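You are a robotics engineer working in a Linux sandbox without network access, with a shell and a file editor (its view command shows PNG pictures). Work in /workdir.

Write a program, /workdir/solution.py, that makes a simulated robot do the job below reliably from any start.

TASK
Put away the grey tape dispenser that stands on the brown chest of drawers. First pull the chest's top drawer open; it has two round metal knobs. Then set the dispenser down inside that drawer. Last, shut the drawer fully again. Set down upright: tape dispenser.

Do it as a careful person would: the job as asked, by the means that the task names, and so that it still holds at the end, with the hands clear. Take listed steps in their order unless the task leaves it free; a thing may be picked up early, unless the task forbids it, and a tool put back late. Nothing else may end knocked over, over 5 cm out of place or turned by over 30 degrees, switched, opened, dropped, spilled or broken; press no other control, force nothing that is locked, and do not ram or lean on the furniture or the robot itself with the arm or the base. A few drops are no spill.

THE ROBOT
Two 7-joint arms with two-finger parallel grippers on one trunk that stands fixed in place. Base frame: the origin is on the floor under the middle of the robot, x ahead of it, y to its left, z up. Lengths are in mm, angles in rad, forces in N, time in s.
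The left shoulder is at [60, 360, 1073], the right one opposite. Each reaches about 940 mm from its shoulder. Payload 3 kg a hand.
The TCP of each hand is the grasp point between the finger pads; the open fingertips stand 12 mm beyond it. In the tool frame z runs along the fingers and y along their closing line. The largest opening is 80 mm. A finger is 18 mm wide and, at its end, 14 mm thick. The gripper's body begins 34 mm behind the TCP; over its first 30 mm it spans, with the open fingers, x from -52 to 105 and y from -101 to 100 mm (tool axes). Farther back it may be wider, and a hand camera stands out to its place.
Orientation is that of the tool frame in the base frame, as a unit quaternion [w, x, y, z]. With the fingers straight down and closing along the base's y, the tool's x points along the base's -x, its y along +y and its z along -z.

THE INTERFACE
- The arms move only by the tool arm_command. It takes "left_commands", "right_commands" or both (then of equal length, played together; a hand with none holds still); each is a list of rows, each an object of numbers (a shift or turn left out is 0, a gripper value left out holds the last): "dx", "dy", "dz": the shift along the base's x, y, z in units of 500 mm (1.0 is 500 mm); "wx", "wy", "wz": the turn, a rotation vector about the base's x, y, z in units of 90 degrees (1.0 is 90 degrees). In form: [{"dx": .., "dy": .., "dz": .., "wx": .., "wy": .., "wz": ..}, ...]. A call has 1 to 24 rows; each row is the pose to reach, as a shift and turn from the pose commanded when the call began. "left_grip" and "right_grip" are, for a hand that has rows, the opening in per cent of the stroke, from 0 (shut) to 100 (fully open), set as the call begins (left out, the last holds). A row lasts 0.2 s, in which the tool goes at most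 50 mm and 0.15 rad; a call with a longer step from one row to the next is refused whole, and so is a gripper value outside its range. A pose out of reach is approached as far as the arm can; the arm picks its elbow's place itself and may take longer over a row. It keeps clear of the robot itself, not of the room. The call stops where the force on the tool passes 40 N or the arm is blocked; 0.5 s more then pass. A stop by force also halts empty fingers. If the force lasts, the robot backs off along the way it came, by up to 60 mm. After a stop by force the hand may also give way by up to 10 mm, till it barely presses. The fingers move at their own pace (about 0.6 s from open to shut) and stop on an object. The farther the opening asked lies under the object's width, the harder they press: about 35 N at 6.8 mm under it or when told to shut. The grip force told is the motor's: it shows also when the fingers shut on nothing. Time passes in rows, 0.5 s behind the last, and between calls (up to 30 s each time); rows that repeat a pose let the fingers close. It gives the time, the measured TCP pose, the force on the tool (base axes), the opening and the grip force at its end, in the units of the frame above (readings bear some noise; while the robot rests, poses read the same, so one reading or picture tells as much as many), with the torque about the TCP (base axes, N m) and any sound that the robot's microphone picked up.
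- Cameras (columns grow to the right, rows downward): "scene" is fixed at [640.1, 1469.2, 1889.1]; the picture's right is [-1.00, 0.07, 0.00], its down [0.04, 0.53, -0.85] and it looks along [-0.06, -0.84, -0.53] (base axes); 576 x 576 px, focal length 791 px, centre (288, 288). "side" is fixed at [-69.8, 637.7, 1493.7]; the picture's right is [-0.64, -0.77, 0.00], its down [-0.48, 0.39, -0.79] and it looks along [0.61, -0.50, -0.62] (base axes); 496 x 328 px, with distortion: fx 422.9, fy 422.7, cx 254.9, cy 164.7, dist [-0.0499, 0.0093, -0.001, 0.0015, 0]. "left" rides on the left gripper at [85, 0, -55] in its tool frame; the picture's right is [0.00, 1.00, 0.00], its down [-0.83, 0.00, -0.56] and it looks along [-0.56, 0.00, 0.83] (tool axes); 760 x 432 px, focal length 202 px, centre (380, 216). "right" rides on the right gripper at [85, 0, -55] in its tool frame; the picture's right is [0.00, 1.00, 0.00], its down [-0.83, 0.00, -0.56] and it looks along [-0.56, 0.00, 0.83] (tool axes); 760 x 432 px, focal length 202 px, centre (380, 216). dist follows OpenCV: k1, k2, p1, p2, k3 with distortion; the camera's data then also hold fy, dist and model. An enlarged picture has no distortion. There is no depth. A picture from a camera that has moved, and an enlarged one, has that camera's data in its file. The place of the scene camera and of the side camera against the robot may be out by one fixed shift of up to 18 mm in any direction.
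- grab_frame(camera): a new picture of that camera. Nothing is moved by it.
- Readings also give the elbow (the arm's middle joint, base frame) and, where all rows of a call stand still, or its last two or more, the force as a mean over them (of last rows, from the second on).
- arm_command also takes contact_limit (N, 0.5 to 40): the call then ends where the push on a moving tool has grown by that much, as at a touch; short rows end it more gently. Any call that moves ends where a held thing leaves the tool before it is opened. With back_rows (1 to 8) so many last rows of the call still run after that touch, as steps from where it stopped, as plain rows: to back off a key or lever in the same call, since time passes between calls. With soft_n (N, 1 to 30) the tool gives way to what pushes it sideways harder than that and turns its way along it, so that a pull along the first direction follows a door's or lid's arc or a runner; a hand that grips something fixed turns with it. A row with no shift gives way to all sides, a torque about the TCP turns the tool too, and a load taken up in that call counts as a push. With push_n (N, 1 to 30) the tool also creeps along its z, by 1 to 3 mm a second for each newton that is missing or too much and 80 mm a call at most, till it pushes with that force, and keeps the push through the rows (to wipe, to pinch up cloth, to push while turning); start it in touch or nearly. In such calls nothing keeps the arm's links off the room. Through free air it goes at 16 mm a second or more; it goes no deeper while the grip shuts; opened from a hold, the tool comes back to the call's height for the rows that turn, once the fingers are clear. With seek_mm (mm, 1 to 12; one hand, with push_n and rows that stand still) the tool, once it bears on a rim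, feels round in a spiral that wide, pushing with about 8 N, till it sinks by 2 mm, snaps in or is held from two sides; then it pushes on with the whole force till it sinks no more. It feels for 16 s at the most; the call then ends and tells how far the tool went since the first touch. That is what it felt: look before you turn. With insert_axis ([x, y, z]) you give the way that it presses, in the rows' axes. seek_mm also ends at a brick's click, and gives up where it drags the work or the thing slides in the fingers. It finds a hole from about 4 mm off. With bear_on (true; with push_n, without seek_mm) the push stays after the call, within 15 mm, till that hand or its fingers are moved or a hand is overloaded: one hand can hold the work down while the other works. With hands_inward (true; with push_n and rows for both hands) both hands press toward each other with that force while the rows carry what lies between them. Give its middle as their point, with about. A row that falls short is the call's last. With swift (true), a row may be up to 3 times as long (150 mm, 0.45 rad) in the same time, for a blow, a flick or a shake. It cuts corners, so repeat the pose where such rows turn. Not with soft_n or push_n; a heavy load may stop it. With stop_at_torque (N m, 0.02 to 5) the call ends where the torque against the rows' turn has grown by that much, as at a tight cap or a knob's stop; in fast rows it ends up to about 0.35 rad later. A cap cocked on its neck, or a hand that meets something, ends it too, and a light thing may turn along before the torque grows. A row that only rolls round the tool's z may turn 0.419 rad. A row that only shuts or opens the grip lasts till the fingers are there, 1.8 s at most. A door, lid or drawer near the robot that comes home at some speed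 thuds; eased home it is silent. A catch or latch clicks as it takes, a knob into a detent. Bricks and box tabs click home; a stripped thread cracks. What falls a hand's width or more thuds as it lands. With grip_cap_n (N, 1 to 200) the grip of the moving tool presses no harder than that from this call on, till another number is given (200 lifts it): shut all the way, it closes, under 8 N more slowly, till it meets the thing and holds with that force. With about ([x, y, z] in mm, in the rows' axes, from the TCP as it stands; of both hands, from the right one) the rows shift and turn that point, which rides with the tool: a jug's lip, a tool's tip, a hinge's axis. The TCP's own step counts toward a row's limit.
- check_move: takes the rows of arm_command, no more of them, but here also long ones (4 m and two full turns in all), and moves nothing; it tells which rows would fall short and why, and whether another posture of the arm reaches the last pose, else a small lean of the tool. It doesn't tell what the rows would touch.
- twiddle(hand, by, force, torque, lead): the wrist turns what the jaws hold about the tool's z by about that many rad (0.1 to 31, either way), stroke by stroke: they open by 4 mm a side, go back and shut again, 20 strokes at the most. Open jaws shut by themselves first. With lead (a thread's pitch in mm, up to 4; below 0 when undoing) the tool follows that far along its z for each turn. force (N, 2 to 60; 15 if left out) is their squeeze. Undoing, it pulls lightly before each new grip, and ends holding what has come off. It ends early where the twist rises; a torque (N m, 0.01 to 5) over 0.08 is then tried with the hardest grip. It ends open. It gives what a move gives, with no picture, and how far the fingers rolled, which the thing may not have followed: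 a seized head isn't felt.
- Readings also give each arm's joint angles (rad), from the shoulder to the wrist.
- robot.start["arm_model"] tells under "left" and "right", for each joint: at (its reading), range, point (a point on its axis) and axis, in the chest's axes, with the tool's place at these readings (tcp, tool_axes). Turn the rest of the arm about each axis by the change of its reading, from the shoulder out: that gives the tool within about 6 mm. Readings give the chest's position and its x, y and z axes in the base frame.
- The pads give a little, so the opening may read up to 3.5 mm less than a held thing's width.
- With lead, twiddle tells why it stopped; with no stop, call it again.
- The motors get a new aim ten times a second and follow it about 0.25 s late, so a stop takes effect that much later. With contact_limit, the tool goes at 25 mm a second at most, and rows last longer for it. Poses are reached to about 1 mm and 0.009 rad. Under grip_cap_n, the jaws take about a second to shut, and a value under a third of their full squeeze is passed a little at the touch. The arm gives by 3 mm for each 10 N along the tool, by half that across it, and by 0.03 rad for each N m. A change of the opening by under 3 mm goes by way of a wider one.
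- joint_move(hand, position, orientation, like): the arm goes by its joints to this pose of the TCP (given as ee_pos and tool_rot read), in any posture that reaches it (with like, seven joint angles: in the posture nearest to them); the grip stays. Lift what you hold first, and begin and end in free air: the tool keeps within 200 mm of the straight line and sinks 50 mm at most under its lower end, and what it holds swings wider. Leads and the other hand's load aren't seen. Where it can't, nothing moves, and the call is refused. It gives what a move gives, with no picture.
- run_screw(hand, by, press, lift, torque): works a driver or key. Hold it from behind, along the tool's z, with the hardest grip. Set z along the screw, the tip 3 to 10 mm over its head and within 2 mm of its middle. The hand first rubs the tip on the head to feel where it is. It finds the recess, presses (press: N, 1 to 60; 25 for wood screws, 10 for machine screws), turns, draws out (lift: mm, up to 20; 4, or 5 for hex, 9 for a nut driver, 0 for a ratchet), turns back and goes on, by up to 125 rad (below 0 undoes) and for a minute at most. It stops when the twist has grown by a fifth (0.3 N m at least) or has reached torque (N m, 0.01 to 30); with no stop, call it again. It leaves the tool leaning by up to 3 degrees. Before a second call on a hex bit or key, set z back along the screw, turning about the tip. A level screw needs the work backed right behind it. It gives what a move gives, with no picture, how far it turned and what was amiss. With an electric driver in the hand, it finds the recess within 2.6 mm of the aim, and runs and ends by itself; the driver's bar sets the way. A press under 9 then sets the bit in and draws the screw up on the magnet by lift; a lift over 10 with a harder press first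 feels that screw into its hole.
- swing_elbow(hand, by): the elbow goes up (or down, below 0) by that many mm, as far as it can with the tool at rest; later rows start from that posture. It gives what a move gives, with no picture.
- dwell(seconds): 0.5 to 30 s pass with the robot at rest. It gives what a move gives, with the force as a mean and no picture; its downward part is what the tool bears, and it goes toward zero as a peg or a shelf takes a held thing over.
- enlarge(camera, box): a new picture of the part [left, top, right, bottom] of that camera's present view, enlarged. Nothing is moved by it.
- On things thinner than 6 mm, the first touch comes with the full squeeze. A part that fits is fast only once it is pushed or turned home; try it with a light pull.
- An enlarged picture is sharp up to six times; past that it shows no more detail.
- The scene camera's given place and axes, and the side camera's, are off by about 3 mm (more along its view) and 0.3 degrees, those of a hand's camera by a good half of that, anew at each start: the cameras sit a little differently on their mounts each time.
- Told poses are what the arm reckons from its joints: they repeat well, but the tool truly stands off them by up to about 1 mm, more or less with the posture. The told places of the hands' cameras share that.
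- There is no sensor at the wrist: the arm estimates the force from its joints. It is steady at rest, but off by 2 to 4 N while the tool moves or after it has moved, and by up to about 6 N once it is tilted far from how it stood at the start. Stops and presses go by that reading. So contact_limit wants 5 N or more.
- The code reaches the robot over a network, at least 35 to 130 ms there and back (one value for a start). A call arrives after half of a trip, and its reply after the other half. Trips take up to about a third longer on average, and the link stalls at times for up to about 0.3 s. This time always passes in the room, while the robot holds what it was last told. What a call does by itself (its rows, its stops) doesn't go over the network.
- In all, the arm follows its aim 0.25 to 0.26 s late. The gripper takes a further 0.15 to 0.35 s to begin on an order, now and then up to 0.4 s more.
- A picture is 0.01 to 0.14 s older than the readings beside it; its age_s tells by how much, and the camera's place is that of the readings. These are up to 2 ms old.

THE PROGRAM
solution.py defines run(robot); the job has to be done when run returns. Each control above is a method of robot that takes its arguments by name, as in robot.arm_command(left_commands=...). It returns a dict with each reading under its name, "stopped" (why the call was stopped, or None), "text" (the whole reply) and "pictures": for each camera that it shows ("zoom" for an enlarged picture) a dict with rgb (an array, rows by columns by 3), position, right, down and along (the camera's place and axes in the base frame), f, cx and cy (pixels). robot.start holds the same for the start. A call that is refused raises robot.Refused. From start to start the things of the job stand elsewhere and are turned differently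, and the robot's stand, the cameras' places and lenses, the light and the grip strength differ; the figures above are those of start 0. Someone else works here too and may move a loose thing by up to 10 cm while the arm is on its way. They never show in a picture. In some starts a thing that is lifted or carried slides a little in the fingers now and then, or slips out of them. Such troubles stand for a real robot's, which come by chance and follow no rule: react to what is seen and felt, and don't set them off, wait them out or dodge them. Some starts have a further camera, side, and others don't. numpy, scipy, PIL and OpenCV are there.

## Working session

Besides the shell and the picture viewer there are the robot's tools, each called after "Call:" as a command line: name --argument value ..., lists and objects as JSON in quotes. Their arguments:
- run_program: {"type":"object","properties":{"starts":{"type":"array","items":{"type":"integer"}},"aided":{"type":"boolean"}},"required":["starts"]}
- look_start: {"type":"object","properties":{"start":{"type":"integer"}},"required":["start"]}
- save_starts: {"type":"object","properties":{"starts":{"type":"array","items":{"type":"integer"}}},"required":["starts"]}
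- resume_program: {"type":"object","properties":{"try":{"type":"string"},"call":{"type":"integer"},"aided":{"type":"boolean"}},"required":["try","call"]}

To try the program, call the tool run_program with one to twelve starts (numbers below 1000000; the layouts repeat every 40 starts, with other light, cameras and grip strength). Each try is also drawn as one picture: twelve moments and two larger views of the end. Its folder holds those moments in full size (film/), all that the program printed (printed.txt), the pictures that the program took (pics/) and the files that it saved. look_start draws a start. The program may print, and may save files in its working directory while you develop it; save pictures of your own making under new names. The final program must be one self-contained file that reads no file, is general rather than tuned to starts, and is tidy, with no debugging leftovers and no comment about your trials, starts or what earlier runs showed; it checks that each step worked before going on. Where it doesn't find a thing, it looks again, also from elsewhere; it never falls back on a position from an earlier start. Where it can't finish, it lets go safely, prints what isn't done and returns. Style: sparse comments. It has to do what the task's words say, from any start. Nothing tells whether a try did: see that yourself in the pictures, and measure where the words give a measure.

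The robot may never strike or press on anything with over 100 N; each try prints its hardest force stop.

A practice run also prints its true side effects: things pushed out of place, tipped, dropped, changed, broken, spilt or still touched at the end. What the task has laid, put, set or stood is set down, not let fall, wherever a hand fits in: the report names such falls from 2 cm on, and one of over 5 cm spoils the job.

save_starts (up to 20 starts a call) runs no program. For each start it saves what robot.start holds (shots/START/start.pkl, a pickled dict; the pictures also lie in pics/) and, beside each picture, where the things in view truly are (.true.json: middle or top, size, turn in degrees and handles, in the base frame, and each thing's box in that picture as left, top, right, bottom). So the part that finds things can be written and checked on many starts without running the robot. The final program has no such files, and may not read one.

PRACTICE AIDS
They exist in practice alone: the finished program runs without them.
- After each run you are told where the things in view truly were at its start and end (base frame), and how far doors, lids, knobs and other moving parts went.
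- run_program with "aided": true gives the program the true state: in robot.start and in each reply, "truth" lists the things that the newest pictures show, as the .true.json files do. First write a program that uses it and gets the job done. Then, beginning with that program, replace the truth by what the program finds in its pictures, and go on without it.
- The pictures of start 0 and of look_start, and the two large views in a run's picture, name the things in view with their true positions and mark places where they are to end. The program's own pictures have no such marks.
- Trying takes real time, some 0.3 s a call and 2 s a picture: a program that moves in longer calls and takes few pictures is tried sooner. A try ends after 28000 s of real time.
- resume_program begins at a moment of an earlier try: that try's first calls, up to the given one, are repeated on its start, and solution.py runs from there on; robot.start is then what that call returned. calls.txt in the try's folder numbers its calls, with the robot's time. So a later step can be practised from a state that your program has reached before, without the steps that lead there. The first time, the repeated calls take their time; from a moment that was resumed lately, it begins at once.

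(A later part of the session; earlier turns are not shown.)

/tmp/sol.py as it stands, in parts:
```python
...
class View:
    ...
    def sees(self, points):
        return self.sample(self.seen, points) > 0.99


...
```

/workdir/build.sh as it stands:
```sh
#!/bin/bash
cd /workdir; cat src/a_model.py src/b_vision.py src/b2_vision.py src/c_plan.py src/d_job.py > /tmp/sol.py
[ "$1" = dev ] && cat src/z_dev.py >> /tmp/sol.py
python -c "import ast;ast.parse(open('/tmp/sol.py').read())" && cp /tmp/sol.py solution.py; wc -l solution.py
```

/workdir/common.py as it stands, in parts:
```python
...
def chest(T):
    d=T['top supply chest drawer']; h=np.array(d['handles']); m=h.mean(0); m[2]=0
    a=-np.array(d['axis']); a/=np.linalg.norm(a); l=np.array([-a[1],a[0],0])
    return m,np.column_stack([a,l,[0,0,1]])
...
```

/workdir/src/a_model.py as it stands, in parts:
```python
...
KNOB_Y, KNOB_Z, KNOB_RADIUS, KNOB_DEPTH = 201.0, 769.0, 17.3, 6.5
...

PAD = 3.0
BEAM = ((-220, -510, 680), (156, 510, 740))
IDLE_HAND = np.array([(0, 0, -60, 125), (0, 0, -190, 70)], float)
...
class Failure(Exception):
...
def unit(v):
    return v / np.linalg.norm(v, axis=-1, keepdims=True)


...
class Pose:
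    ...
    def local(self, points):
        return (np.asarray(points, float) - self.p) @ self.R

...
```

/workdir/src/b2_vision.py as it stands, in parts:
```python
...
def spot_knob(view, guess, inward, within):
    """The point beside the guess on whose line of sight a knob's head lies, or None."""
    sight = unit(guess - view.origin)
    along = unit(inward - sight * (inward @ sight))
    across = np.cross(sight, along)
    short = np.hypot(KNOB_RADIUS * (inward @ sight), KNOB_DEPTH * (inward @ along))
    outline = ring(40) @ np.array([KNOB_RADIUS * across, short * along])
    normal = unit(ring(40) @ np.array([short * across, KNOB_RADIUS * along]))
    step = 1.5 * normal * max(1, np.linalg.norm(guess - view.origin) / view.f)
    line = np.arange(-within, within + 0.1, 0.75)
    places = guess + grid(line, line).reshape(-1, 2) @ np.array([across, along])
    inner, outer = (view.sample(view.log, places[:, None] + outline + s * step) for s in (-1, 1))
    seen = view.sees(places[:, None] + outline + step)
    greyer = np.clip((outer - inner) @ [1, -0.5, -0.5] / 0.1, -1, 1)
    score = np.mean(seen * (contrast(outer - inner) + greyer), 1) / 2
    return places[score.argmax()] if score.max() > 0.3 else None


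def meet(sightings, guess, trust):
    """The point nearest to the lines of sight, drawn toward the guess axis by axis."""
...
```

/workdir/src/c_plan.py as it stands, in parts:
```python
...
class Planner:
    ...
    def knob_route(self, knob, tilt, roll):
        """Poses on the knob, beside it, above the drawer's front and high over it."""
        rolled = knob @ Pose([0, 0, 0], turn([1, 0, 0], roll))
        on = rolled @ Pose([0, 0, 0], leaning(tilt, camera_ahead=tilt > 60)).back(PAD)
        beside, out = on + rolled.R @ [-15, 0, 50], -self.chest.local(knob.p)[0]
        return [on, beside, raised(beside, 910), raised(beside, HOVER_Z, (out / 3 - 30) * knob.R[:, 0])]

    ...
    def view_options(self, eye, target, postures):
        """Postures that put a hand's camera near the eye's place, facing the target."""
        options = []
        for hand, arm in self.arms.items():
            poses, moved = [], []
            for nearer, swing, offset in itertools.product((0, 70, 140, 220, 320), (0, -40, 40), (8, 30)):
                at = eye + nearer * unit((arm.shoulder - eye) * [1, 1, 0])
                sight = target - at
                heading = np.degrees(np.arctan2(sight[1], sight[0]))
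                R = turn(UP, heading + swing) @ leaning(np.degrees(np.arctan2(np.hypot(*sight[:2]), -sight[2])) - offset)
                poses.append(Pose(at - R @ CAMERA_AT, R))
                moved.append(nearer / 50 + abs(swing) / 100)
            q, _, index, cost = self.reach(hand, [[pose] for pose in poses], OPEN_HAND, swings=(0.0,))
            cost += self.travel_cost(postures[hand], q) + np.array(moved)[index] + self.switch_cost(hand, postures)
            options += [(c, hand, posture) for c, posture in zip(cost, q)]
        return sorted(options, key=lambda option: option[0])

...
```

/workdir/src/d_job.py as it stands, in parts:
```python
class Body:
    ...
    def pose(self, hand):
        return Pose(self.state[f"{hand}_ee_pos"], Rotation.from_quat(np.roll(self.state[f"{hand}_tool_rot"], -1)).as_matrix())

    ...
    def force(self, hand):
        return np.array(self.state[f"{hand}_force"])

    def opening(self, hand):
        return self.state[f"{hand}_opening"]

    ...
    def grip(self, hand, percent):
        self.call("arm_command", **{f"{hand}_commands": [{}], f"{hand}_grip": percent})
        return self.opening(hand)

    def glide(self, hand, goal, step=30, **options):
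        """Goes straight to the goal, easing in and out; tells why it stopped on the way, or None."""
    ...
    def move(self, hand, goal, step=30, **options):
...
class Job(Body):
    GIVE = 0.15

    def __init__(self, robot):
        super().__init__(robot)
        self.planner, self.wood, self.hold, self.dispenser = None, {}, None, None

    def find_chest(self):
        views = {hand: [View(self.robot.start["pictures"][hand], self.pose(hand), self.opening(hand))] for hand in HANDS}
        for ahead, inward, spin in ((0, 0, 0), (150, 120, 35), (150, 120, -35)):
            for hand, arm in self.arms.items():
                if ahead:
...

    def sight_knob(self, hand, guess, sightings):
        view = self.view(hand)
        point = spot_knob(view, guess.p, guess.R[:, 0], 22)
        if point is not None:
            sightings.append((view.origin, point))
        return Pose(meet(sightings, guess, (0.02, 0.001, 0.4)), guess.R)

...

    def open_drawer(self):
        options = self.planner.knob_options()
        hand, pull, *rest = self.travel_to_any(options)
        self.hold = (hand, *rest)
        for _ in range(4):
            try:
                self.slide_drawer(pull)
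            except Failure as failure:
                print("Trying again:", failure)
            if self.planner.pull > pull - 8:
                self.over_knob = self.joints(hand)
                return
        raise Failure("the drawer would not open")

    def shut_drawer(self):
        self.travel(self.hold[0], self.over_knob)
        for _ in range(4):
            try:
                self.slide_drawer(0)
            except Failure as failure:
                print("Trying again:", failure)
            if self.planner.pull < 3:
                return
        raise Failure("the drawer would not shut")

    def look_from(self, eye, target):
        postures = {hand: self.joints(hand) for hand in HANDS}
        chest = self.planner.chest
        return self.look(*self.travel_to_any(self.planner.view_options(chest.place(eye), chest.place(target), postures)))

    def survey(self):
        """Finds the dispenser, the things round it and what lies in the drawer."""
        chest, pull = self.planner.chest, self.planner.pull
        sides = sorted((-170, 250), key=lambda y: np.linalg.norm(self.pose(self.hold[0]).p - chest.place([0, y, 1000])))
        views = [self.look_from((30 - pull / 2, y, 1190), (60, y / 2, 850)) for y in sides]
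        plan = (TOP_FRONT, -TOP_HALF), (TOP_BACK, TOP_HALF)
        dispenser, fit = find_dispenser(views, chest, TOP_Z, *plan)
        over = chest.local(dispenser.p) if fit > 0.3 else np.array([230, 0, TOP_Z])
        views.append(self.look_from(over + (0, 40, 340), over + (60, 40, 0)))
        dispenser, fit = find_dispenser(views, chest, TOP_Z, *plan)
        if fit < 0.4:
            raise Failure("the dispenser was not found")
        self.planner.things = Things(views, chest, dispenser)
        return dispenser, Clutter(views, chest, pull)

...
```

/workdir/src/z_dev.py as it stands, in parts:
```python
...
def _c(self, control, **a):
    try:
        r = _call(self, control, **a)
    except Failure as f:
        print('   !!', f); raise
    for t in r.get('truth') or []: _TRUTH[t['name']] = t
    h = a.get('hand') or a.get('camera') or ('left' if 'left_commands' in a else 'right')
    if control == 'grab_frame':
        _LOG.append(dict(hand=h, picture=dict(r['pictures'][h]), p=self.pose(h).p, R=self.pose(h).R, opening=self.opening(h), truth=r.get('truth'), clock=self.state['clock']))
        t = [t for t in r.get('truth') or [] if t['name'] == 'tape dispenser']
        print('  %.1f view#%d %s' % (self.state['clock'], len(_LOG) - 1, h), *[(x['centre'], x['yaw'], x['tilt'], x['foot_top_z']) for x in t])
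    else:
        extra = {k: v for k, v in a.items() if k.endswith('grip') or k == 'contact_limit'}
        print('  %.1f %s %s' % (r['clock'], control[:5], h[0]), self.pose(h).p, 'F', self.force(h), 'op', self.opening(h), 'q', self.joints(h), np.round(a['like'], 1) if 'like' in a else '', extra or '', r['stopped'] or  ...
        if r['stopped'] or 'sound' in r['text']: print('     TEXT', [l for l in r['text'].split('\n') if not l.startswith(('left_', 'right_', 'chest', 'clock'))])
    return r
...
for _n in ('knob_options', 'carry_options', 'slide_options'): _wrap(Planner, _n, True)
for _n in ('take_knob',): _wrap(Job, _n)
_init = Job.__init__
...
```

View /tmp/m1.png

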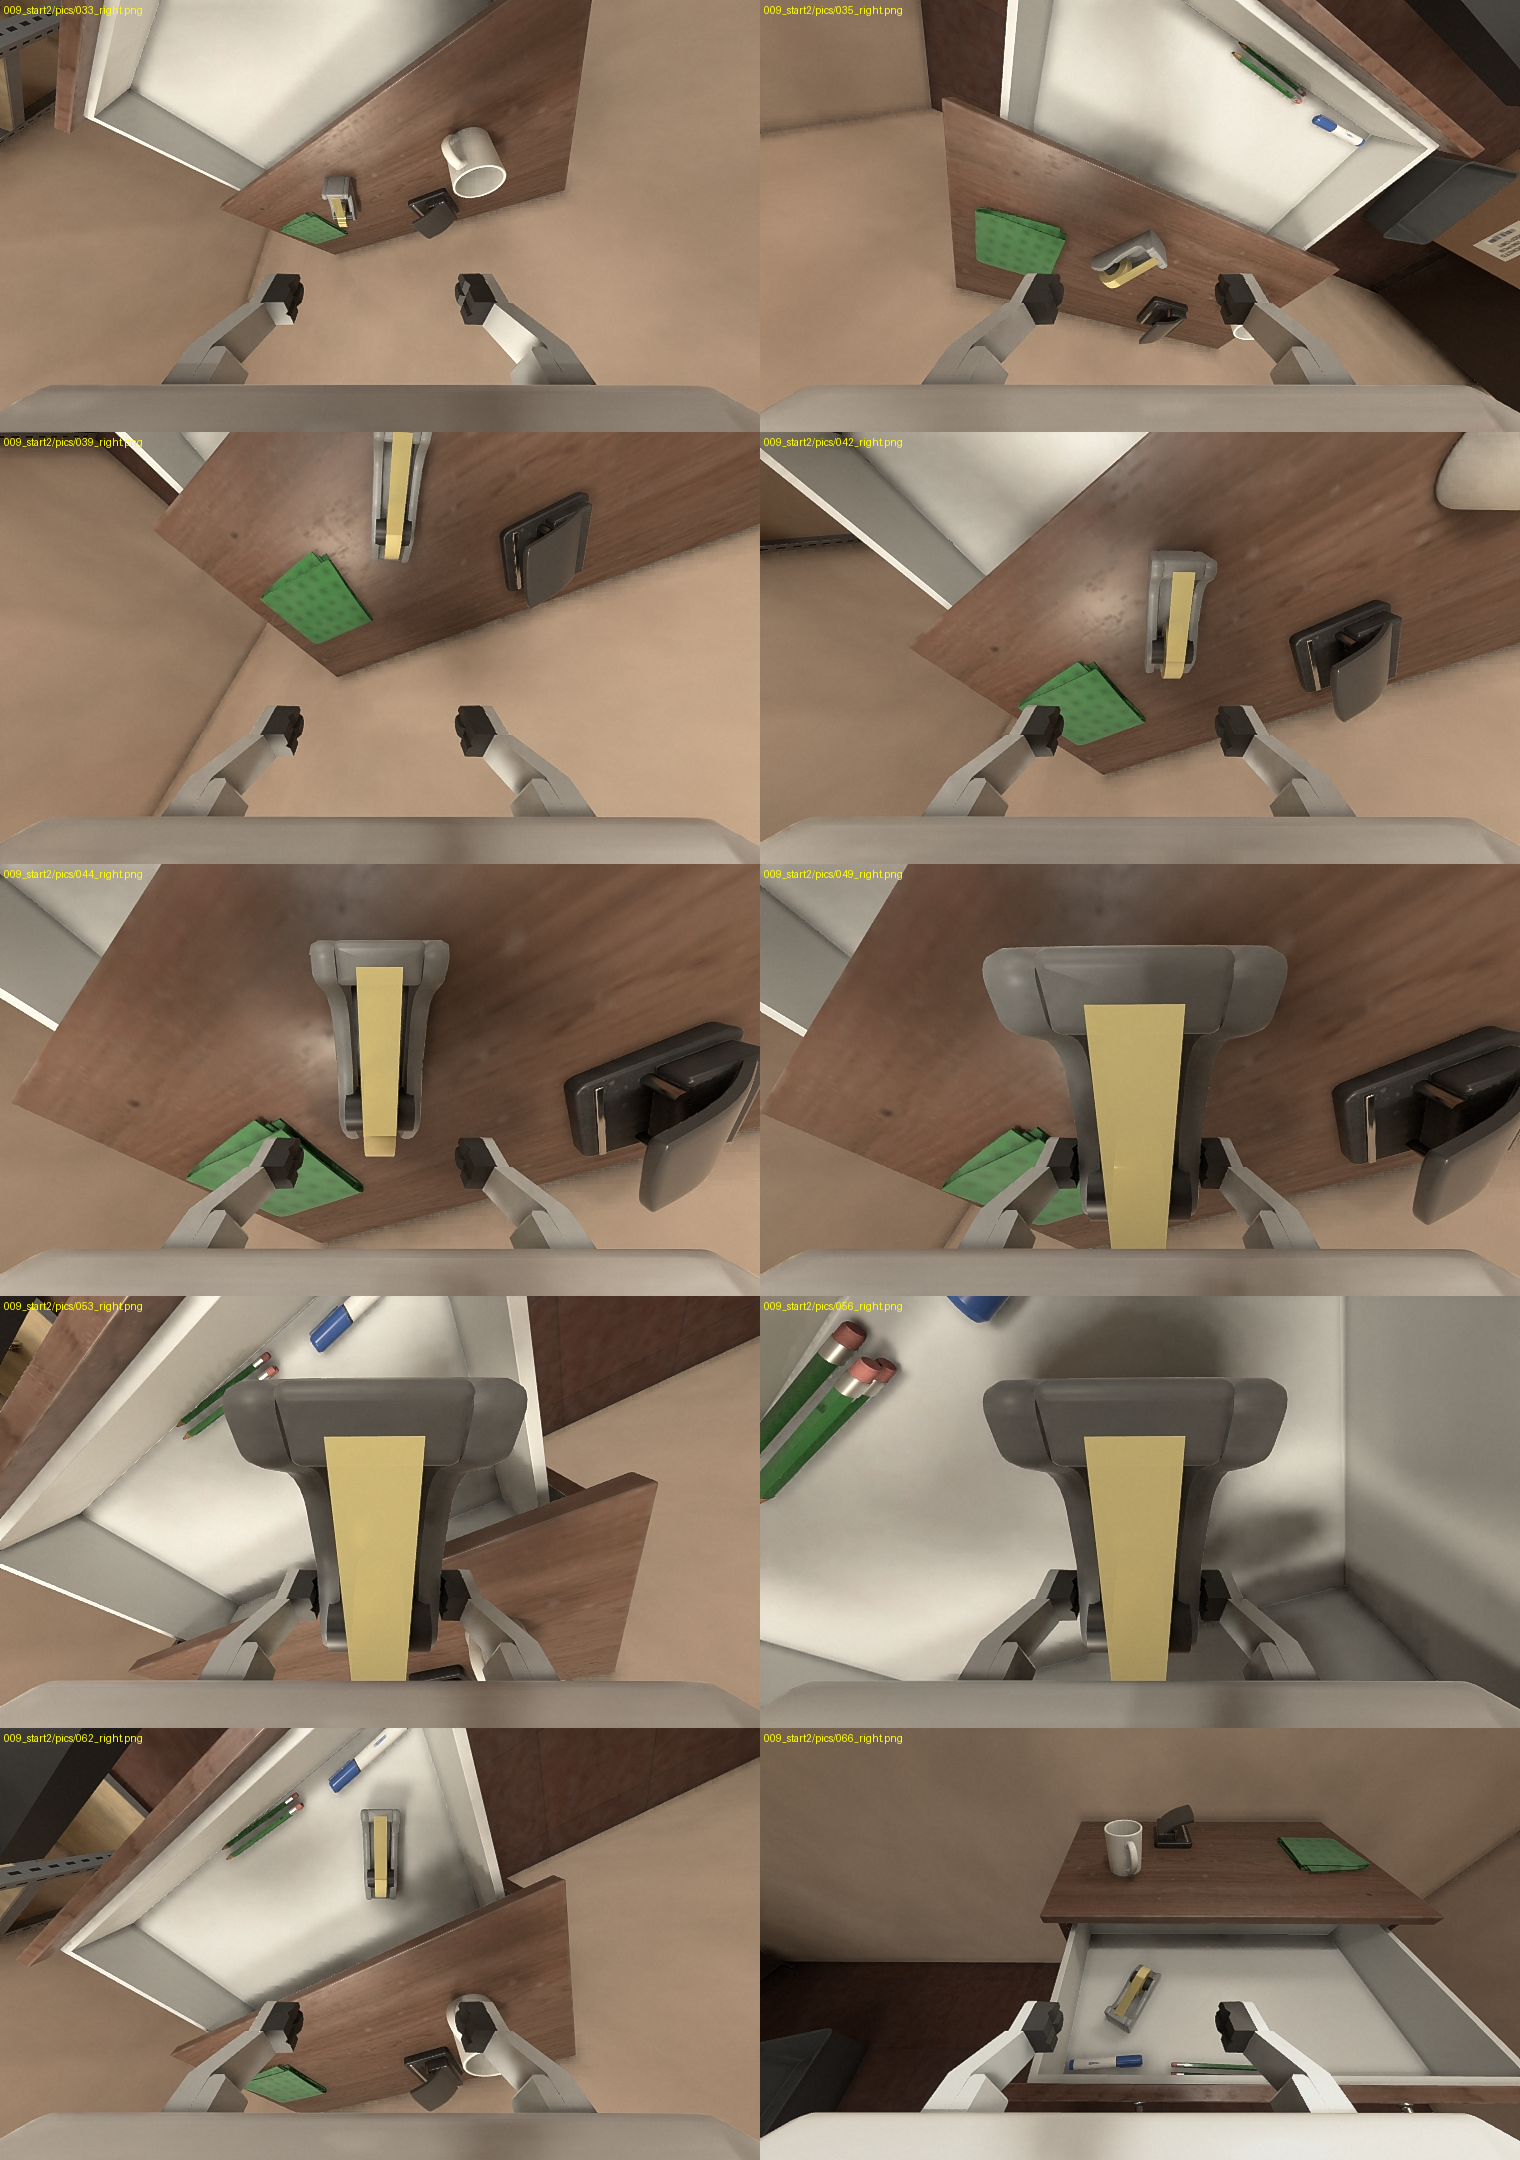

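```bash
cd /workdir; grep -h "TEXT" runs/009_start2/printed.txt; python - <<'E'
s=open('src/d_job.py').read()
s=s.replace("    GIVE = 0.15\n\n","")
a=s.index('    def sight_knob'); b=s.index('    def open_drawer')
s=s[:a]+'''    def pass_knob(self, stages):
        """Goes through these poses of the knob's route, and finds the knob from them."""
        hand, side, tilt, roll = self.hold
        knob = guess = self.planner.knob(side, self.planner.pull)
        sightings = []
        for stage in stages:
            self.move(hand, self.planner.knob_route(knob, tilt, roll)[stage], 20)
            view = self.view(hand)
            point = spot_knob(view, knob.p, knob.R[:, 0], 24)
            if point is not None:
                sightings.append((view.origin, point))
                knob = Pose(meet(sightings, guess, (0.02, 0.001, 0.4)), guess.R)
        if not sightings:
            raise Failure("the knob was not seen")
        return knob

    def slide_drawer(self, goal):
        """Takes the drawer by its knob to the goal; to shut it, on till it bears."""
        (hand, side, tilt, roll), planner = self.hold, self.planner
        knob = self.pass_knob((3, 2, 1))
        if planner.pull:
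            planner.pull = -planner.chest.local(knob.p)[0]
        else:
            planner.chest += (knob.p - planner.knob(side, 0).p) * [1, 1, 0]
        try:
            self.move(hand, planner.knob_route(knob, tilt, roll)[0], 10, contact_limit=12)
            unloaded, start, began, inward = self.force(hand), self.pose(hand), planner.pull, knob.R[:, 0]
            if abs(self.grip(hand, 0) - 2 * KNOB_RADIUS) > 5:
                raise Failure("the fingers missed the knob")
            stops = np.linspace(began, max(goal, 12), 1 + int(np.ceil(abs(goal - began) / 100)))[1:]
            for stop in [*stops, *([] if goal else [-12])]:
                push = self.force(hand) - unloaded
                shift = GIVE * (push - inward * (push @ inward)) + (planner.pull - stop) * inward
                stopped = self.glide(hand, self.pose(hand) + shift, 14, **(dict(contact_limit=15) if stop < 0 else {}))
                planner.pull = began - (self.pose(hand).p - start.p) @ inward
                if stopped or self.opening(hand) < KNOB_RADIUS:
                    break
            self.glide(hand, self.pose(hand) + GIVE * (self.force(hand) - unloaded))
        finally:
            self.grip(hand, 100)
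            planner.pull = -planner.chest.local(self.pass_knob((1, 2, 3)).p)[0]
            print('PULL', planner.pull)

'''+s[b:]
s=s.replace("if self.planner.pull < 3:","if self.planner.pull < 4:")
s=s.replace("self.look_from((30 - pull / 2, y, 1190), (60, y / 2, 850))","self.look_from((30 - pull / 2, y, 1190), (60, 0.7 * y, 880))")
s=s.replace("self.look_from(over + (0, 40, 340), over + (60, 40, 0))","self.look_from(over + (-50, 30, 330), over + (20, 30, 0))")
open('src/d_job.py','w').write(s)
s=open('src/a_model.py').read()
s=s.replace("PAD = 3.0\n","PAD, GIVE = 3.0, 0.4\n")
open('src/a_model.py','w').write(s)
s=open('src/b2_vision.py').read()
s=s.replace("    sight = unit(guess - view.origin)\n    along","    if not view.sees(guess[None])[0]:\n        return None\n    sight = unit(guess - view.origin)\n    along").replace("score.max() > 0.3","score.max() > 0.5")
open('src/b2_vision.py','w').write(s)
s=open('src/c_plan.py').read()
s=s.replace("(0, -40, 40), (8, 30)):","(0, -30, 30), (18, 32)):").replace("moved.append(nearer / 50 + abs(swing) / 100)","moved.append(nearer / 50 + abs(swing) / 60 + (32 - offset) / 20)")
open('src/c_plan.py','w').write(s)
s=open('src/z_dev.py').read()
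s=s.replace("('take_knob',)","('pass_knob',)").replace("('left_', 'right_', 'chest', 'clock')","('left', 'right', 'chest', 'clock')")
open('src/z_dev.py','w').write(s)
E
./build.sh dev
```

```text
     TEXT ["right joints allow a turn about the tool's z of: [1.222, -5.585]", "stopped in row 8 (right hand): the force on the tool changed by as much as was asked; the commanded pose now lies on the row's line, as far along as the tool got"]
1052 solution.py
```

Call:
run_program --starts '[0,1,7,9]' --aided true

```text
start 0: the program ran to its end; ended at 129 s after 72 calls; force stops 0; side effects: none; picture: runs/010_start0/film.png
truly, at the start (base frame, mm): top supply chest drawer middle [705.0, -50.0, 749.0], slid to 0.0 (shut 0.0, open 343.0); tape dispenser middle [750.0, -116.0, 916.0], turned 57.0 degrees; mug middle [697.0, 163.0, 927.0], turned -160.0 degrees; folded cleaning cloth middle [777.0, -320.0, 890.0], turned -90.0 degrees; hole punch lever middle [870.0, 33.0, 938.0], turned to -0.0 degrees (shut 0.0, open 16.0); hole punch middle [870.0, 43.0, 899.0], turned 0.0 degrees
truly, at the end (base frame, mm): top supply chest drawer middle [705.0, -50.0, 749.0], slid to 0.0 (shut 0.0, open 343.0); tape dispenser middle [705.0, 160.0, 751.0], turned 60.0 degrees; mug middle [697.0, 163.0, 927.0], turned -160.0 degrees; hole punch lever middle [870.0, 33.0, 938.0], turned to -0.0 degrees (shut 0.0, open 16.0); hole punch middle [870.0, 43.0, 899.0], turned 0.0 degrees
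truly, parts that move: top supply chest drawer slides from 0 (shut) to 343 (open) mm: 0 at the start, 0 to 278.4 on the way, 0 at the end; hole punch lever turns from 0 (shut) to 16 (open) degrees: -0 at the start, -0 to -0 on the way, -0 at the end; second supply chest drawer slides from 0 (shut) to 343 (open) mm: 0 at the start, 0 to 0 on the way, 0 at the end
9 q [ 1.4  0.3  0.1  2.3 -1.4  1.2 -0.6]    
  102.7 view#18 right ([426.0, 160.0, 751.0], 60.0, 0, [715.0, 787.0])
* spot_knob [255.17, 150.35, 769.37] 0.0s
  105.0 arm_c r [236.  147.7 821.1] F [ 1.  -1.3 -1. ] op 79.9 q [ 1.4  0.5  0.1  2.2 -1.4  1.2 -0.5]    
  105.0 view#19 right ([426.0, 160.0, 751.0], 60.0, 0, [715.0, 787.0])
* spot_knob [256.19, 150.75, 770.01] 0.0s
* pass_knob <[255.  149.2 770.1] -0.1> 0.2s
  108.1 arm_c r [252.4 148.9 770.8] F [ 1.2 -1.9 -1.4] op 79.9 q [ 1.4  0.7  0.1  2.1 -1.5  1.1 -0.4]  {'contact_limit': 12}  
  109.7 arm_c r [252.6 151.3 771. ] F [ 1.9  4.3 -2.7] op 34.4 q [ 1.4  0.7  0.1  2.1 -1.5  1.1 -0.4]  {'right_grip': 0}  
  112.3 arm_c r [333.6 151.3 770.9] F [-13.4  -9.3  -0.9] op 34.4 q [ 1.3  0.7 -0.   2.  -1.6  1.  -0.4]    
  115.1 arm_c r [430.  151.2 770.9] F [-12.1  -1.8  -0.9] op 34.4 q [ 1.2  0.8 -0.1  1.9 -1.7  0.9 -0.5]    
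  117.9 arm_c r [520.4 151.5 770.7] F [-10.   -0.7  -1.3] op 34.4 q [ 1.1  0.9 -0.1  1.8 -1.8  0.8 -0.6]    
  119.4 arm_c r [531.6 151.6 770.5] F [-1.2 -1.9 -3. ] op 34.4 q [ 1.1  0.9 -0.1  1.7 -1.8  0.8 -0.6]  {'contact_limit': 15} stopped in row 3 (right hand): the force on the tool changed by as much as was asked; the commanded pose now lies on the row's line, as far along as the tool got 
     TEXT ['heard: click', "stopped in row 3 (right hand): the force on the tool changed by as much as was asked; the commanded pose now lies on the row's line, as far along as the tool got"]
  120.2 arm_c r [531.6 151.6 770.5] F [ 0.7 -2.7  1. ] op 34.4 q [ 1.1  0.9 -0.1  1.7 -1.8  0.8 -0.6]    
  121.9 arm_c r [530.9 151.5 769.9] F [ 1.3 -0.7 -4. ] op 79.9 q [ 1.1  0.9 -0.1  1.7 -1.8  0.8 -0.6]  {'right_grip': 100}  
  123.5 arm_c r [517.  150.7 819.9] F [ 1.1 -3.2 -2.2] op 79.9 q [ 1.1  0.7 -0.1  1.8 -1.7  0.8 -0.6]    
  123.5 view#20 right ([705.0, 160.0, 751.0], 60.0, 0, [715.0, 787.0])
* spot_knob [534.23, 151.36, 769.0] 0.0s
  125.8 arm_c r [516.1 151.2 910.4] F [ 1.6 -4.7 -2.9] op 79.9 q [ 1.1  0.5 -0.1  1.9 -1.7  0.8 -0.8]    
  125.8 view#21 right ([705.0, 160.0, 751.0], 60.0, 0, [715.0, 787.0])
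* spot_knob [533.48, 150.61, 768.91] 0.0s
  128.9 arm_c r [ 486.1  151.5 1060.1] F [ 0.2 -2.4 -4.3] op 79.9 q [ 1.1  0.2 -0.1  2.  -1.5  0.9 -1.1]    
  128.9 view#22 right ([705.0, 160.0, 751.0], 60.0, 0, [715.0, 787.0])
* spot_knob [533.93, 149.57, 769.05] 0.0s
* pass_knob <[533.9 150.8 769.1] -0.1> 0.2s
PULL 0.1705929964698704
The dispenser stands in the top drawer, and the drawer is shut.

start 1: the program ran to its end; ended at 121 s after 73 calls; force stops 0; side effects: none; picture: runs/010_start1/film.png
truly, at the start (base frame, mm): top supply chest drawer middle [888.0, -32.0, 749.0], slid to 0.0 (shut 0.0, open 343.0); tape dispenser middle [887.0, -59.0, 916.0], turned 120.0 degrees; mug middle [730.0, 115.0, 927.0], turned -115.0 degrees; hole punch lever middle [944.0, 145.0, 938.0], turned to -0.0 degrees (shut 0.0, open 16.0); hole punch middle [937.0, 152.0, 899.0], turned 45.0 degrees
truly, at the end (base frame, mm): top supply chest drawer middle [676.0, -243.0, 749.0], slid to 299.4 (shut 0.0, open 343.0); tape dispenser middle [887.0, -59.0, 916.0], turned 120.0 degrees; top supply chest drawer inside top [719.0, -200.0, 715.0], turned -45.0 degrees; mug middle [730.0, 115.0, 927.0], turned -115.0 degrees; hole punch lever middle [944.0, 145.0, 938.0], turned to -0.0 degrees (shut 0.0, open 16.0); hole punch middle [937.0, 152.0, 899.0], turned 45.0 degrees
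truly, parts that move: top supply chest drawer slides from 0 (shut) to 343 (open) mm: 0 at the start, 0 to 299.4 on the way, 299.4 at the end; hole punch lever turns from 0 (shut) to 16 (open) degrees: -0 at the start, -0 to -0 on the way, -0 at the end; second supply chest drawer slides from 0 (shut) to 343 (open) mm: 0 at the start, 0 to 0 on the way, 0 at the end
0, -59.0, 916.0], 120.0, 0, [880.0, 952.0])
  101.0 joint r [ 756.1 -271.4 1141.6] F [ 0.7 -0.9  0.6] op 79.8 q [ 0.   0.5  0.1  1.2  0.   1.4 -1.2] [ 0.1  0.5  0.1  1.2  0.   1.4 -1.2]   
  101.0 view#24 right ([887.0, -59.0, 916.0], 120.0, 0, [880.0, 952.0])
* fit_dispenser (<[887.8 -56.4 880. ] 121.6>, 0.81) 0.2s
  103.7 joint r [ 707.8 -107.3 1168.7] F [ 1.2  0.3 -1.2] op 79.8 q [ 0.2  0.3  0.2  1.4 -0.1  1.2 -0.1] [ 0.2  0.4  0.2  1.4 -0.1  1.3 -0. ]   
  103.7 view#25 right ([887.0, -59.0, 916.0], 120.0, 0, [880.0, 952.0])
* fit_dispenser (<[888.  -57.1 880. ] 120.7>, 0.79) 0.2s
* carry_options () 0.1s
* slide_options () 0.0s
Trying again: there is no way to reach it
  105.7 joint r [ 585.8  -27.1 1134.8] F [-0.2 -1.   0.4] op 79.8 q [ 0.4  0.2  0.2  1.7 -0.   1.3  0.2] [ 0.4  0.2  0.2  1.6 -0.   1.3  0.2]   
  105.7 view#26 right ([887.0, -59.0, 916.0], 120.0, 0, [880.0, 952.0])
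  108.8 joint r [ 756.3 -271.8 1141.6] F [ 2.  -0.6  0.3] op 79.8 q [ 0.   0.5  0.1  1.2  0.   1.4 -1.2] [ 0.1  0.5  0.1  1.2  0.   1.4 -1.2]   
  108.8 view#27 right ([887.0, -59.0, 916.0], 120.0, 0, [880.0, 952.0])
* fit_dispenser (<[886.9 -55.9 880. ] 121.7>, 0.82) 0.1s
  111.5 joint r [ 707.3 -106.8 1168.7] F [ 1.3 -2.4  0.1] op 79.8 q [ 0.2  0.4  0.2  1.4 -0.1  1.3 -0.1] [ 0.2  0.4  0.2  1.4 -0.1  1.3 -0. ]   
  111.5 view#28 right ([887.0, -59.0, 916.0], 120.0, 0, [880.0, 952.0])
* fit_dispenser (<[888.5 -57.5 880. ] 120.6>, 0.81) 0.2s
* carry_options () 0.1s
* slide_options () 0.0s
Trying again: there is no way to reach it
  114.2 joint r [ 587.5  -27.7 1135. ] F [1.3 0.  0.6] op 79.8 q [ 0.4  0.2  0.2  1.6 -0.   1.3  0.2] [ 0.4  0.2  0.2  1.6 -0.   1.3  0.2]   
  114.2 view#29 right ([887.0, -59.0, 916.0], 120.0, 0, [880.0, 952.0])
  117.9 joint r [ 756.7 -271.2 1141.8] F [-0.5 -0.2  0.5] op 79.8 q [ 0.   0.5  0.1  1.2  0.   1.4 -1.2] [ 0.1  0.5  0.1  1.2  0.   1.4 -1.2]   
  117.9 view#30 right ([887.0, -59.0, 916.0], 120.0, 0, [880.0, 952.0])
* fit_dispenser (<[887.7 -56.  880. ] 121.0>, 0.80) 0.1s
  120.6 joint r [ 707.6 -105.9 1169.2] F [1.  0.9 1.6] op 79.8 q [ 0.2  0.4  0.2  1.4 -0.1  1.3 -0.1] [ 0.2  0.4  0.2  1.4 -0.1  1.3 -0. ]   
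  120.6 view#31 right ([887.0, -59.0, 916.0], 120.0, 0, [880.0, 952.0])
* fit_dispenser (<[887.7 -56.5 880. ] 121.2>, 0.79) 0.2s
* carry_options () 0.1s
* slide_options () 0.0s
Trying again: there is no way to reach it
Stopped: the dispenser could not be put into the drawer. Not done: set the dispenser down in it, shut the drawer.

start 7: the program ran to its end; ended at 247 s after 134 calls; force stops 0; side effects: none; picture: runs/010_start7/film.png
truly, at the start (base frame, mm): top supply chest drawer middle [550.0, 655.0, 749.0], slid to 0.0 (shut 0.0, open 343.0); tape dispenser middle [573.0, 653.0, 916.0], turned 119.0 degrees; mug middle [281.0, 647.0, 927.0], turned -70.0 degrees; hole punch lever middle [411.0, 820.0, 938.0], turned to -0.0 degrees (shut 0.0, open 16.0); hole punch middle [401.0, 820.0, 899.0], turned 90.0 degrees
truly, at the end (base frame, mm): top supply chest drawer middle [550.0, 655.0, 749.0], slid to 0.1 (shut 0.0, open 343.0); tape dispenser middle [618.0, 679.0, 751.0], turned 106.0 degrees; mug middle [281.0, 647.0, 927.0], turned -70.0 degrees; hole punch lever middle [411.0, 820.0, 938.0], turned to -0.0 degrees (shut 0.0, open 16.0); hole punch middle [401.0, 820.0, 899.0], turned 90.0 degrees
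truly, parts that move: top supply chest drawer slides from 0 (shut) to 343 (open) mm: 0 at the start, 0 to 299.4 on the way, 0.1 at the end; hole punch lever turns from 0 (shut) to 16 (open) degrees: -0 at the start, -0 to -0 on the way, -0 at the end; second supply chest drawer slides from 0 (shut) to 343 (open) mm: 0 at the start, 0 to 0 on the way, 0 at the end
one 0.0s
  219.8 arm_c l [379.5 168.3 909.7] F [1.8 0.4 0.4] op 79.9 q [ 0.5  0.5  0.3  2.1 -0.5  1.9 -1. ]    
  219.8 view#35 left ([618.0, 380.0, 751.0], 106.0, 0, [715.0, 787.0])
* spot_knob None 0.0s
  222.3 arm_c l [380.7 168.  806. ] F [ 1.5 -0.6  1.8] op 79.9 q [ 0.6  0.7  0.2  2.  -0.5  1.7 -0.9]    
  222.3 view#36 left ([618.0, 380.0, 751.0], 106.0, 0, [715.0, 787.0])
* spot_knob [345.48, 185.99, 767.41] 0.0s
* pass_knob <[347.  185.6 769. ] 89.6> 0.1s
  225.3 arm_c l [347.5 183.1 769.2] F [1.3 0.7 0.2] op 79.9 q [ 0.6  0.7  0.2  2.1 -0.5  1.6 -0.9]  {'contact_limit': 12}  
  226.9 arm_c l [349.  183.2 767.8] F [ 4.8 -0.6  0.7] op 34.2 q [ 0.6  0.8  0.2  2.1 -0.5  1.6 -0.9]  {'left_grip': 0}  
  229.6 arm_c l [349.  272.8 767.9] F [ -1.3 -14.7  -3.5] op 34.2 q [ 0.5  0.7  0.2  2.3 -0.6  1.5 -0.9]    
  232.6 arm_c l [349.  374.9 767.9] F [ -4.7 -16.    0.8] op 34.2 q [ 0.4  0.6  0.   2.4 -0.8  1.3 -0.9]    
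  235.4 arm_c l [348.8 470.5 768. ] F [  0.6 -13.6   0.6] op 34.2 q [ 0.3  0.6 -0.1  2.5 -1.   1.2 -0.9]    
  236.9 arm_c l [349.2 484.5 768.2] F [ 3.2  2.2 -0.4] op 34.2 q [ 0.2  0.6 -0.1  2.5 -1.1  1.2 -0.9]  {'contact_limit': 15} stopped in row 3 (left hand): the force on the tool changed by as much as was asked; the commanded pose now lies on the row's line, as far along as the tool got 
     TEXT ['heard: click', "stopped in row 3 (left hand): the force on the tool changed by as much as was asked; the commanded pose now lies on the row's line, as far along as the tool got"]
  237.7 arm_c l [349.2 484.5 768.2] F [ 3.3  2.2 -0.8] op 34.2 q [ 0.2  0.6 -0.1  2.5 -1.1  1.2 -0.9]    
  239.1 arm_c l [349.2 484.5 768.2] F [ 1.5 -0.6 -0.9] op 79.9 q [ 0.2  0.6 -0.1  2.5 -1.1  1.2 -0.9]  {'left_grip': 100}  
  240.6 arm_c l [382.6 468.4 805.1] F [ 1.5  0.  -0.2] op 79.9 q [ 0.3  0.5 -0.1  2.5 -1.   1.3 -1. ]    
  240.6 view#37 left ([618.0, 679.0, 751.0], 106.0, 0, [715.0, 787.0])
* spot_knob [345.82, 484.8, 768.71] 0.0s
  243.2 arm_c l [381.6 466.7 910.1] F [ 0.8  0.6 -2.2] op 79.9 q [ 0.3  0.1 -0.1  2.6 -1.   1.4 -1.2]    
  243.2 view#38 left ([618.0, 679.0, 751.0], 106.0, 0, [715.0, 787.0])
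* spot_knob None 0.0s
  246.4 arm_c l [ 382.4  437.7 1060.2] F [ 0.5  0.4 -0.9] op 79.9 q [ 0.3 -0.2 -0.   2.6 -0.9  1.8 -1.5]    
  246.4 view#39 left ([618.0, 679.0, 751.0], 106.0, 0, [715.0, 787.0])
* spot_knob None 0.0s
* pass_knob <[346.1 484.8 769. ] 89.6> 0.1s
PULL 0.2219030370273896
The dispenser stands in the top drawer, and the drawer is shut.

start 9: the program ran to its end; ended at 157 s after 85 calls; force stops 1, the hardest at 40 N; side effects: none; picture: runs/010_start9/film.png
truly, at the start (base frame, mm): top supply chest drawer middle [923.0, 4.0, 749.0], slid to 0.0 (shut 0.0, open 343.0); tape dispenser middle [814.0, 73.0, 916.0], turned -19.0 degrees; mug middle [655.0, 188.0, 927.0], turned -115.0 degrees; hole punch lever middle [869.0, 218.0, 938.0], turned to -0.0 degrees (shut 0.0, open 16.0); hole punch middle [862.0, 225.0, 899.0], turned 45.0 degrees
truly, at the end (base frame, mm): top supply chest drawer middle [923.0, 4.0, 749.0], slid to -0.0 (shut 0.0, open 343.0); tape dispenser middle [929.0, 11.0, 751.0], turned -60.0 degrees; mug middle [655.0, 188.0, 927.0], turned -115.0 degrees; hole punch lever middle [869.0, 218.0, 938.0], turned to -0.0 degrees (shut 0.0, open 16.0); hole punch middle [862.0, 225.0, 899.0], turned 45.0 degrees
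truly, parts that move: top supply chest drawer slides from 0 (shut) to 343 (open) mm: 0 at the start, 0 to 300.7 on the way, -0 at the end; hole punch lever turns from 0 (shut) to 16 (open) degrees: -0 at the start, -0 to -0 on the way, -0 at the end; second supply chest drawer slides from 0 (shut) to 343 (open) mm: 0 at the start, 0 to 0 on the way, 0 at the end
 769.88] 0.0s
  130.3 arm_c r [ 462.8 -221.8  806.7] F [ 0.4 -0.9  0.1] op 80.0 q [ 0.1  0.4 -0.1  2.5  1.6  1.  -1.9]    
  130.3 view#24 right ([717.0, -201.0, 751.0], -60.0, 0, [715.0, 787.0])
* spot_knob [449.86, -183.97, 771.12] 0.0s
* pass_knob <[ 448.6 -185.1  770.7] 45.0> 0.2s
  133.3 arm_c r [ 447.9 -187.6  771.7] F [ 1.5 -2.2 -0.5] op 80.0 q [ 0.1  0.5 -0.   2.5  1.8  1.  -2. ]  {'contact_limit': 12}  
  134.8 arm_c r [ 448.8 -189.   770.9] F [ 3.9 -4.2 -0.1] op 34.0 q [ 0.1  0.5 -0.   2.5  1.8  1.  -2. ]  {'right_grip': 0}  
  137.2 arm_c r [ 496.2 -141.5  770.9] F [ -9.6 -10.8  -0.4] op 34.0 q [ 0.2  0.5  0.   2.4  1.8  1.  -1.9]    
  139.6 arm_c r [551.4 -86.4 770.8] F [ -8.6 -10.7  -0.1] op 34.0 q [ 0.2  0.6  0.1  2.2  1.8  0.9 -1.8]    
  142.0 arm_c r [602.  -35.6 770.7] F [-10.2 -10.5  -1.1] op 34.0 q [ 0.3  0.7  0.1  2.   1.8  0.8 -1.7]    
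  144.4 arm_c r [653.7  16.  770.4] F [ -7.3 -10.4  -1.1] op 34.0 q [ 0.4  0.9  0.1  1.7  1.7  0.8 -1.5]    
  146.1 arm_c r [664.9  26.9 770.5] F [-0.7 -2.3 -2.3] op 34.0 q [ 0.4  0.9  0.1  1.6  1.7  0.7 -1.5]  {'contact_limit': 15} stopped in row 3 (right hand): the force on the tool passed its limit at 40 N (the readings are from after the stop); the commanded pose is now the measured one 
     TEXT ['heard: click', 'stops so far: 1, the hardest at 40 N', 'stopped in row 3 (right hand): the force on the tool passed its limit at 40 N (the readings are from after the stop); the commanded pose is now the measured one']
  146.9 arm_c r [664.9  26.9 770.5] F [-0.4 -1.6  0.2] op 34.0 q [ 0.4  0.9  0.1  1.6  1.7  0.7 -1.5]    
  148.7 arm_c r [664.   27.8 769.1] F [ 0.2 -1.2 -1.5] op 80.0 q [ 0.4  0.9  0.1  1.6  1.7  0.7 -1.5]  {'right_grip': 100}  
  150.5 arm_c r [679.6  -9.3 806.2] F [ 0.4 -0.5 -1.3] op 80.0 q [ 0.3  0.8  0.1  1.7  1.6  0.8 -1.4]    
  150.5 view#25 right ([929.0, 11.0, 751.0], -60.0, 0, [715.0, 787.0])
* spot_knob None 0.0s
  153.1 arm_c r [679.   -8.  909.9] F [ 0.9 -1.7 -2.1] op 80.0 q [ 0.3  0.6  0.1  1.8  1.5  0.8 -1.3]    
  153.1 view#26 right ([929.0, 11.0, 751.0], -60.0, 0, [715.0, 787.0])
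* spot_knob [661.54, 28.71, 766.27] 0.0s
  156.5 arm_c r [ 654.1  -32.7 1060.3] F [ 1.1 -0.9 -0.9] op 80.0 q [ 0.3  0.3  0.   1.9  1.4  0.9 -1. ]    
  156.5 view#27 right ([929.0, 11.0, 751.0], -60.0, 0, [715.0, 787.0])
* spot_knob [660.46, 27.02, 768.77] 0.0s
* pass_knob <[660.5  27.  768.8] 45.0> 0.2s
PULL 0.8979786516576047
The dispenser stands in the top drawer, and the drawer is shut.
```

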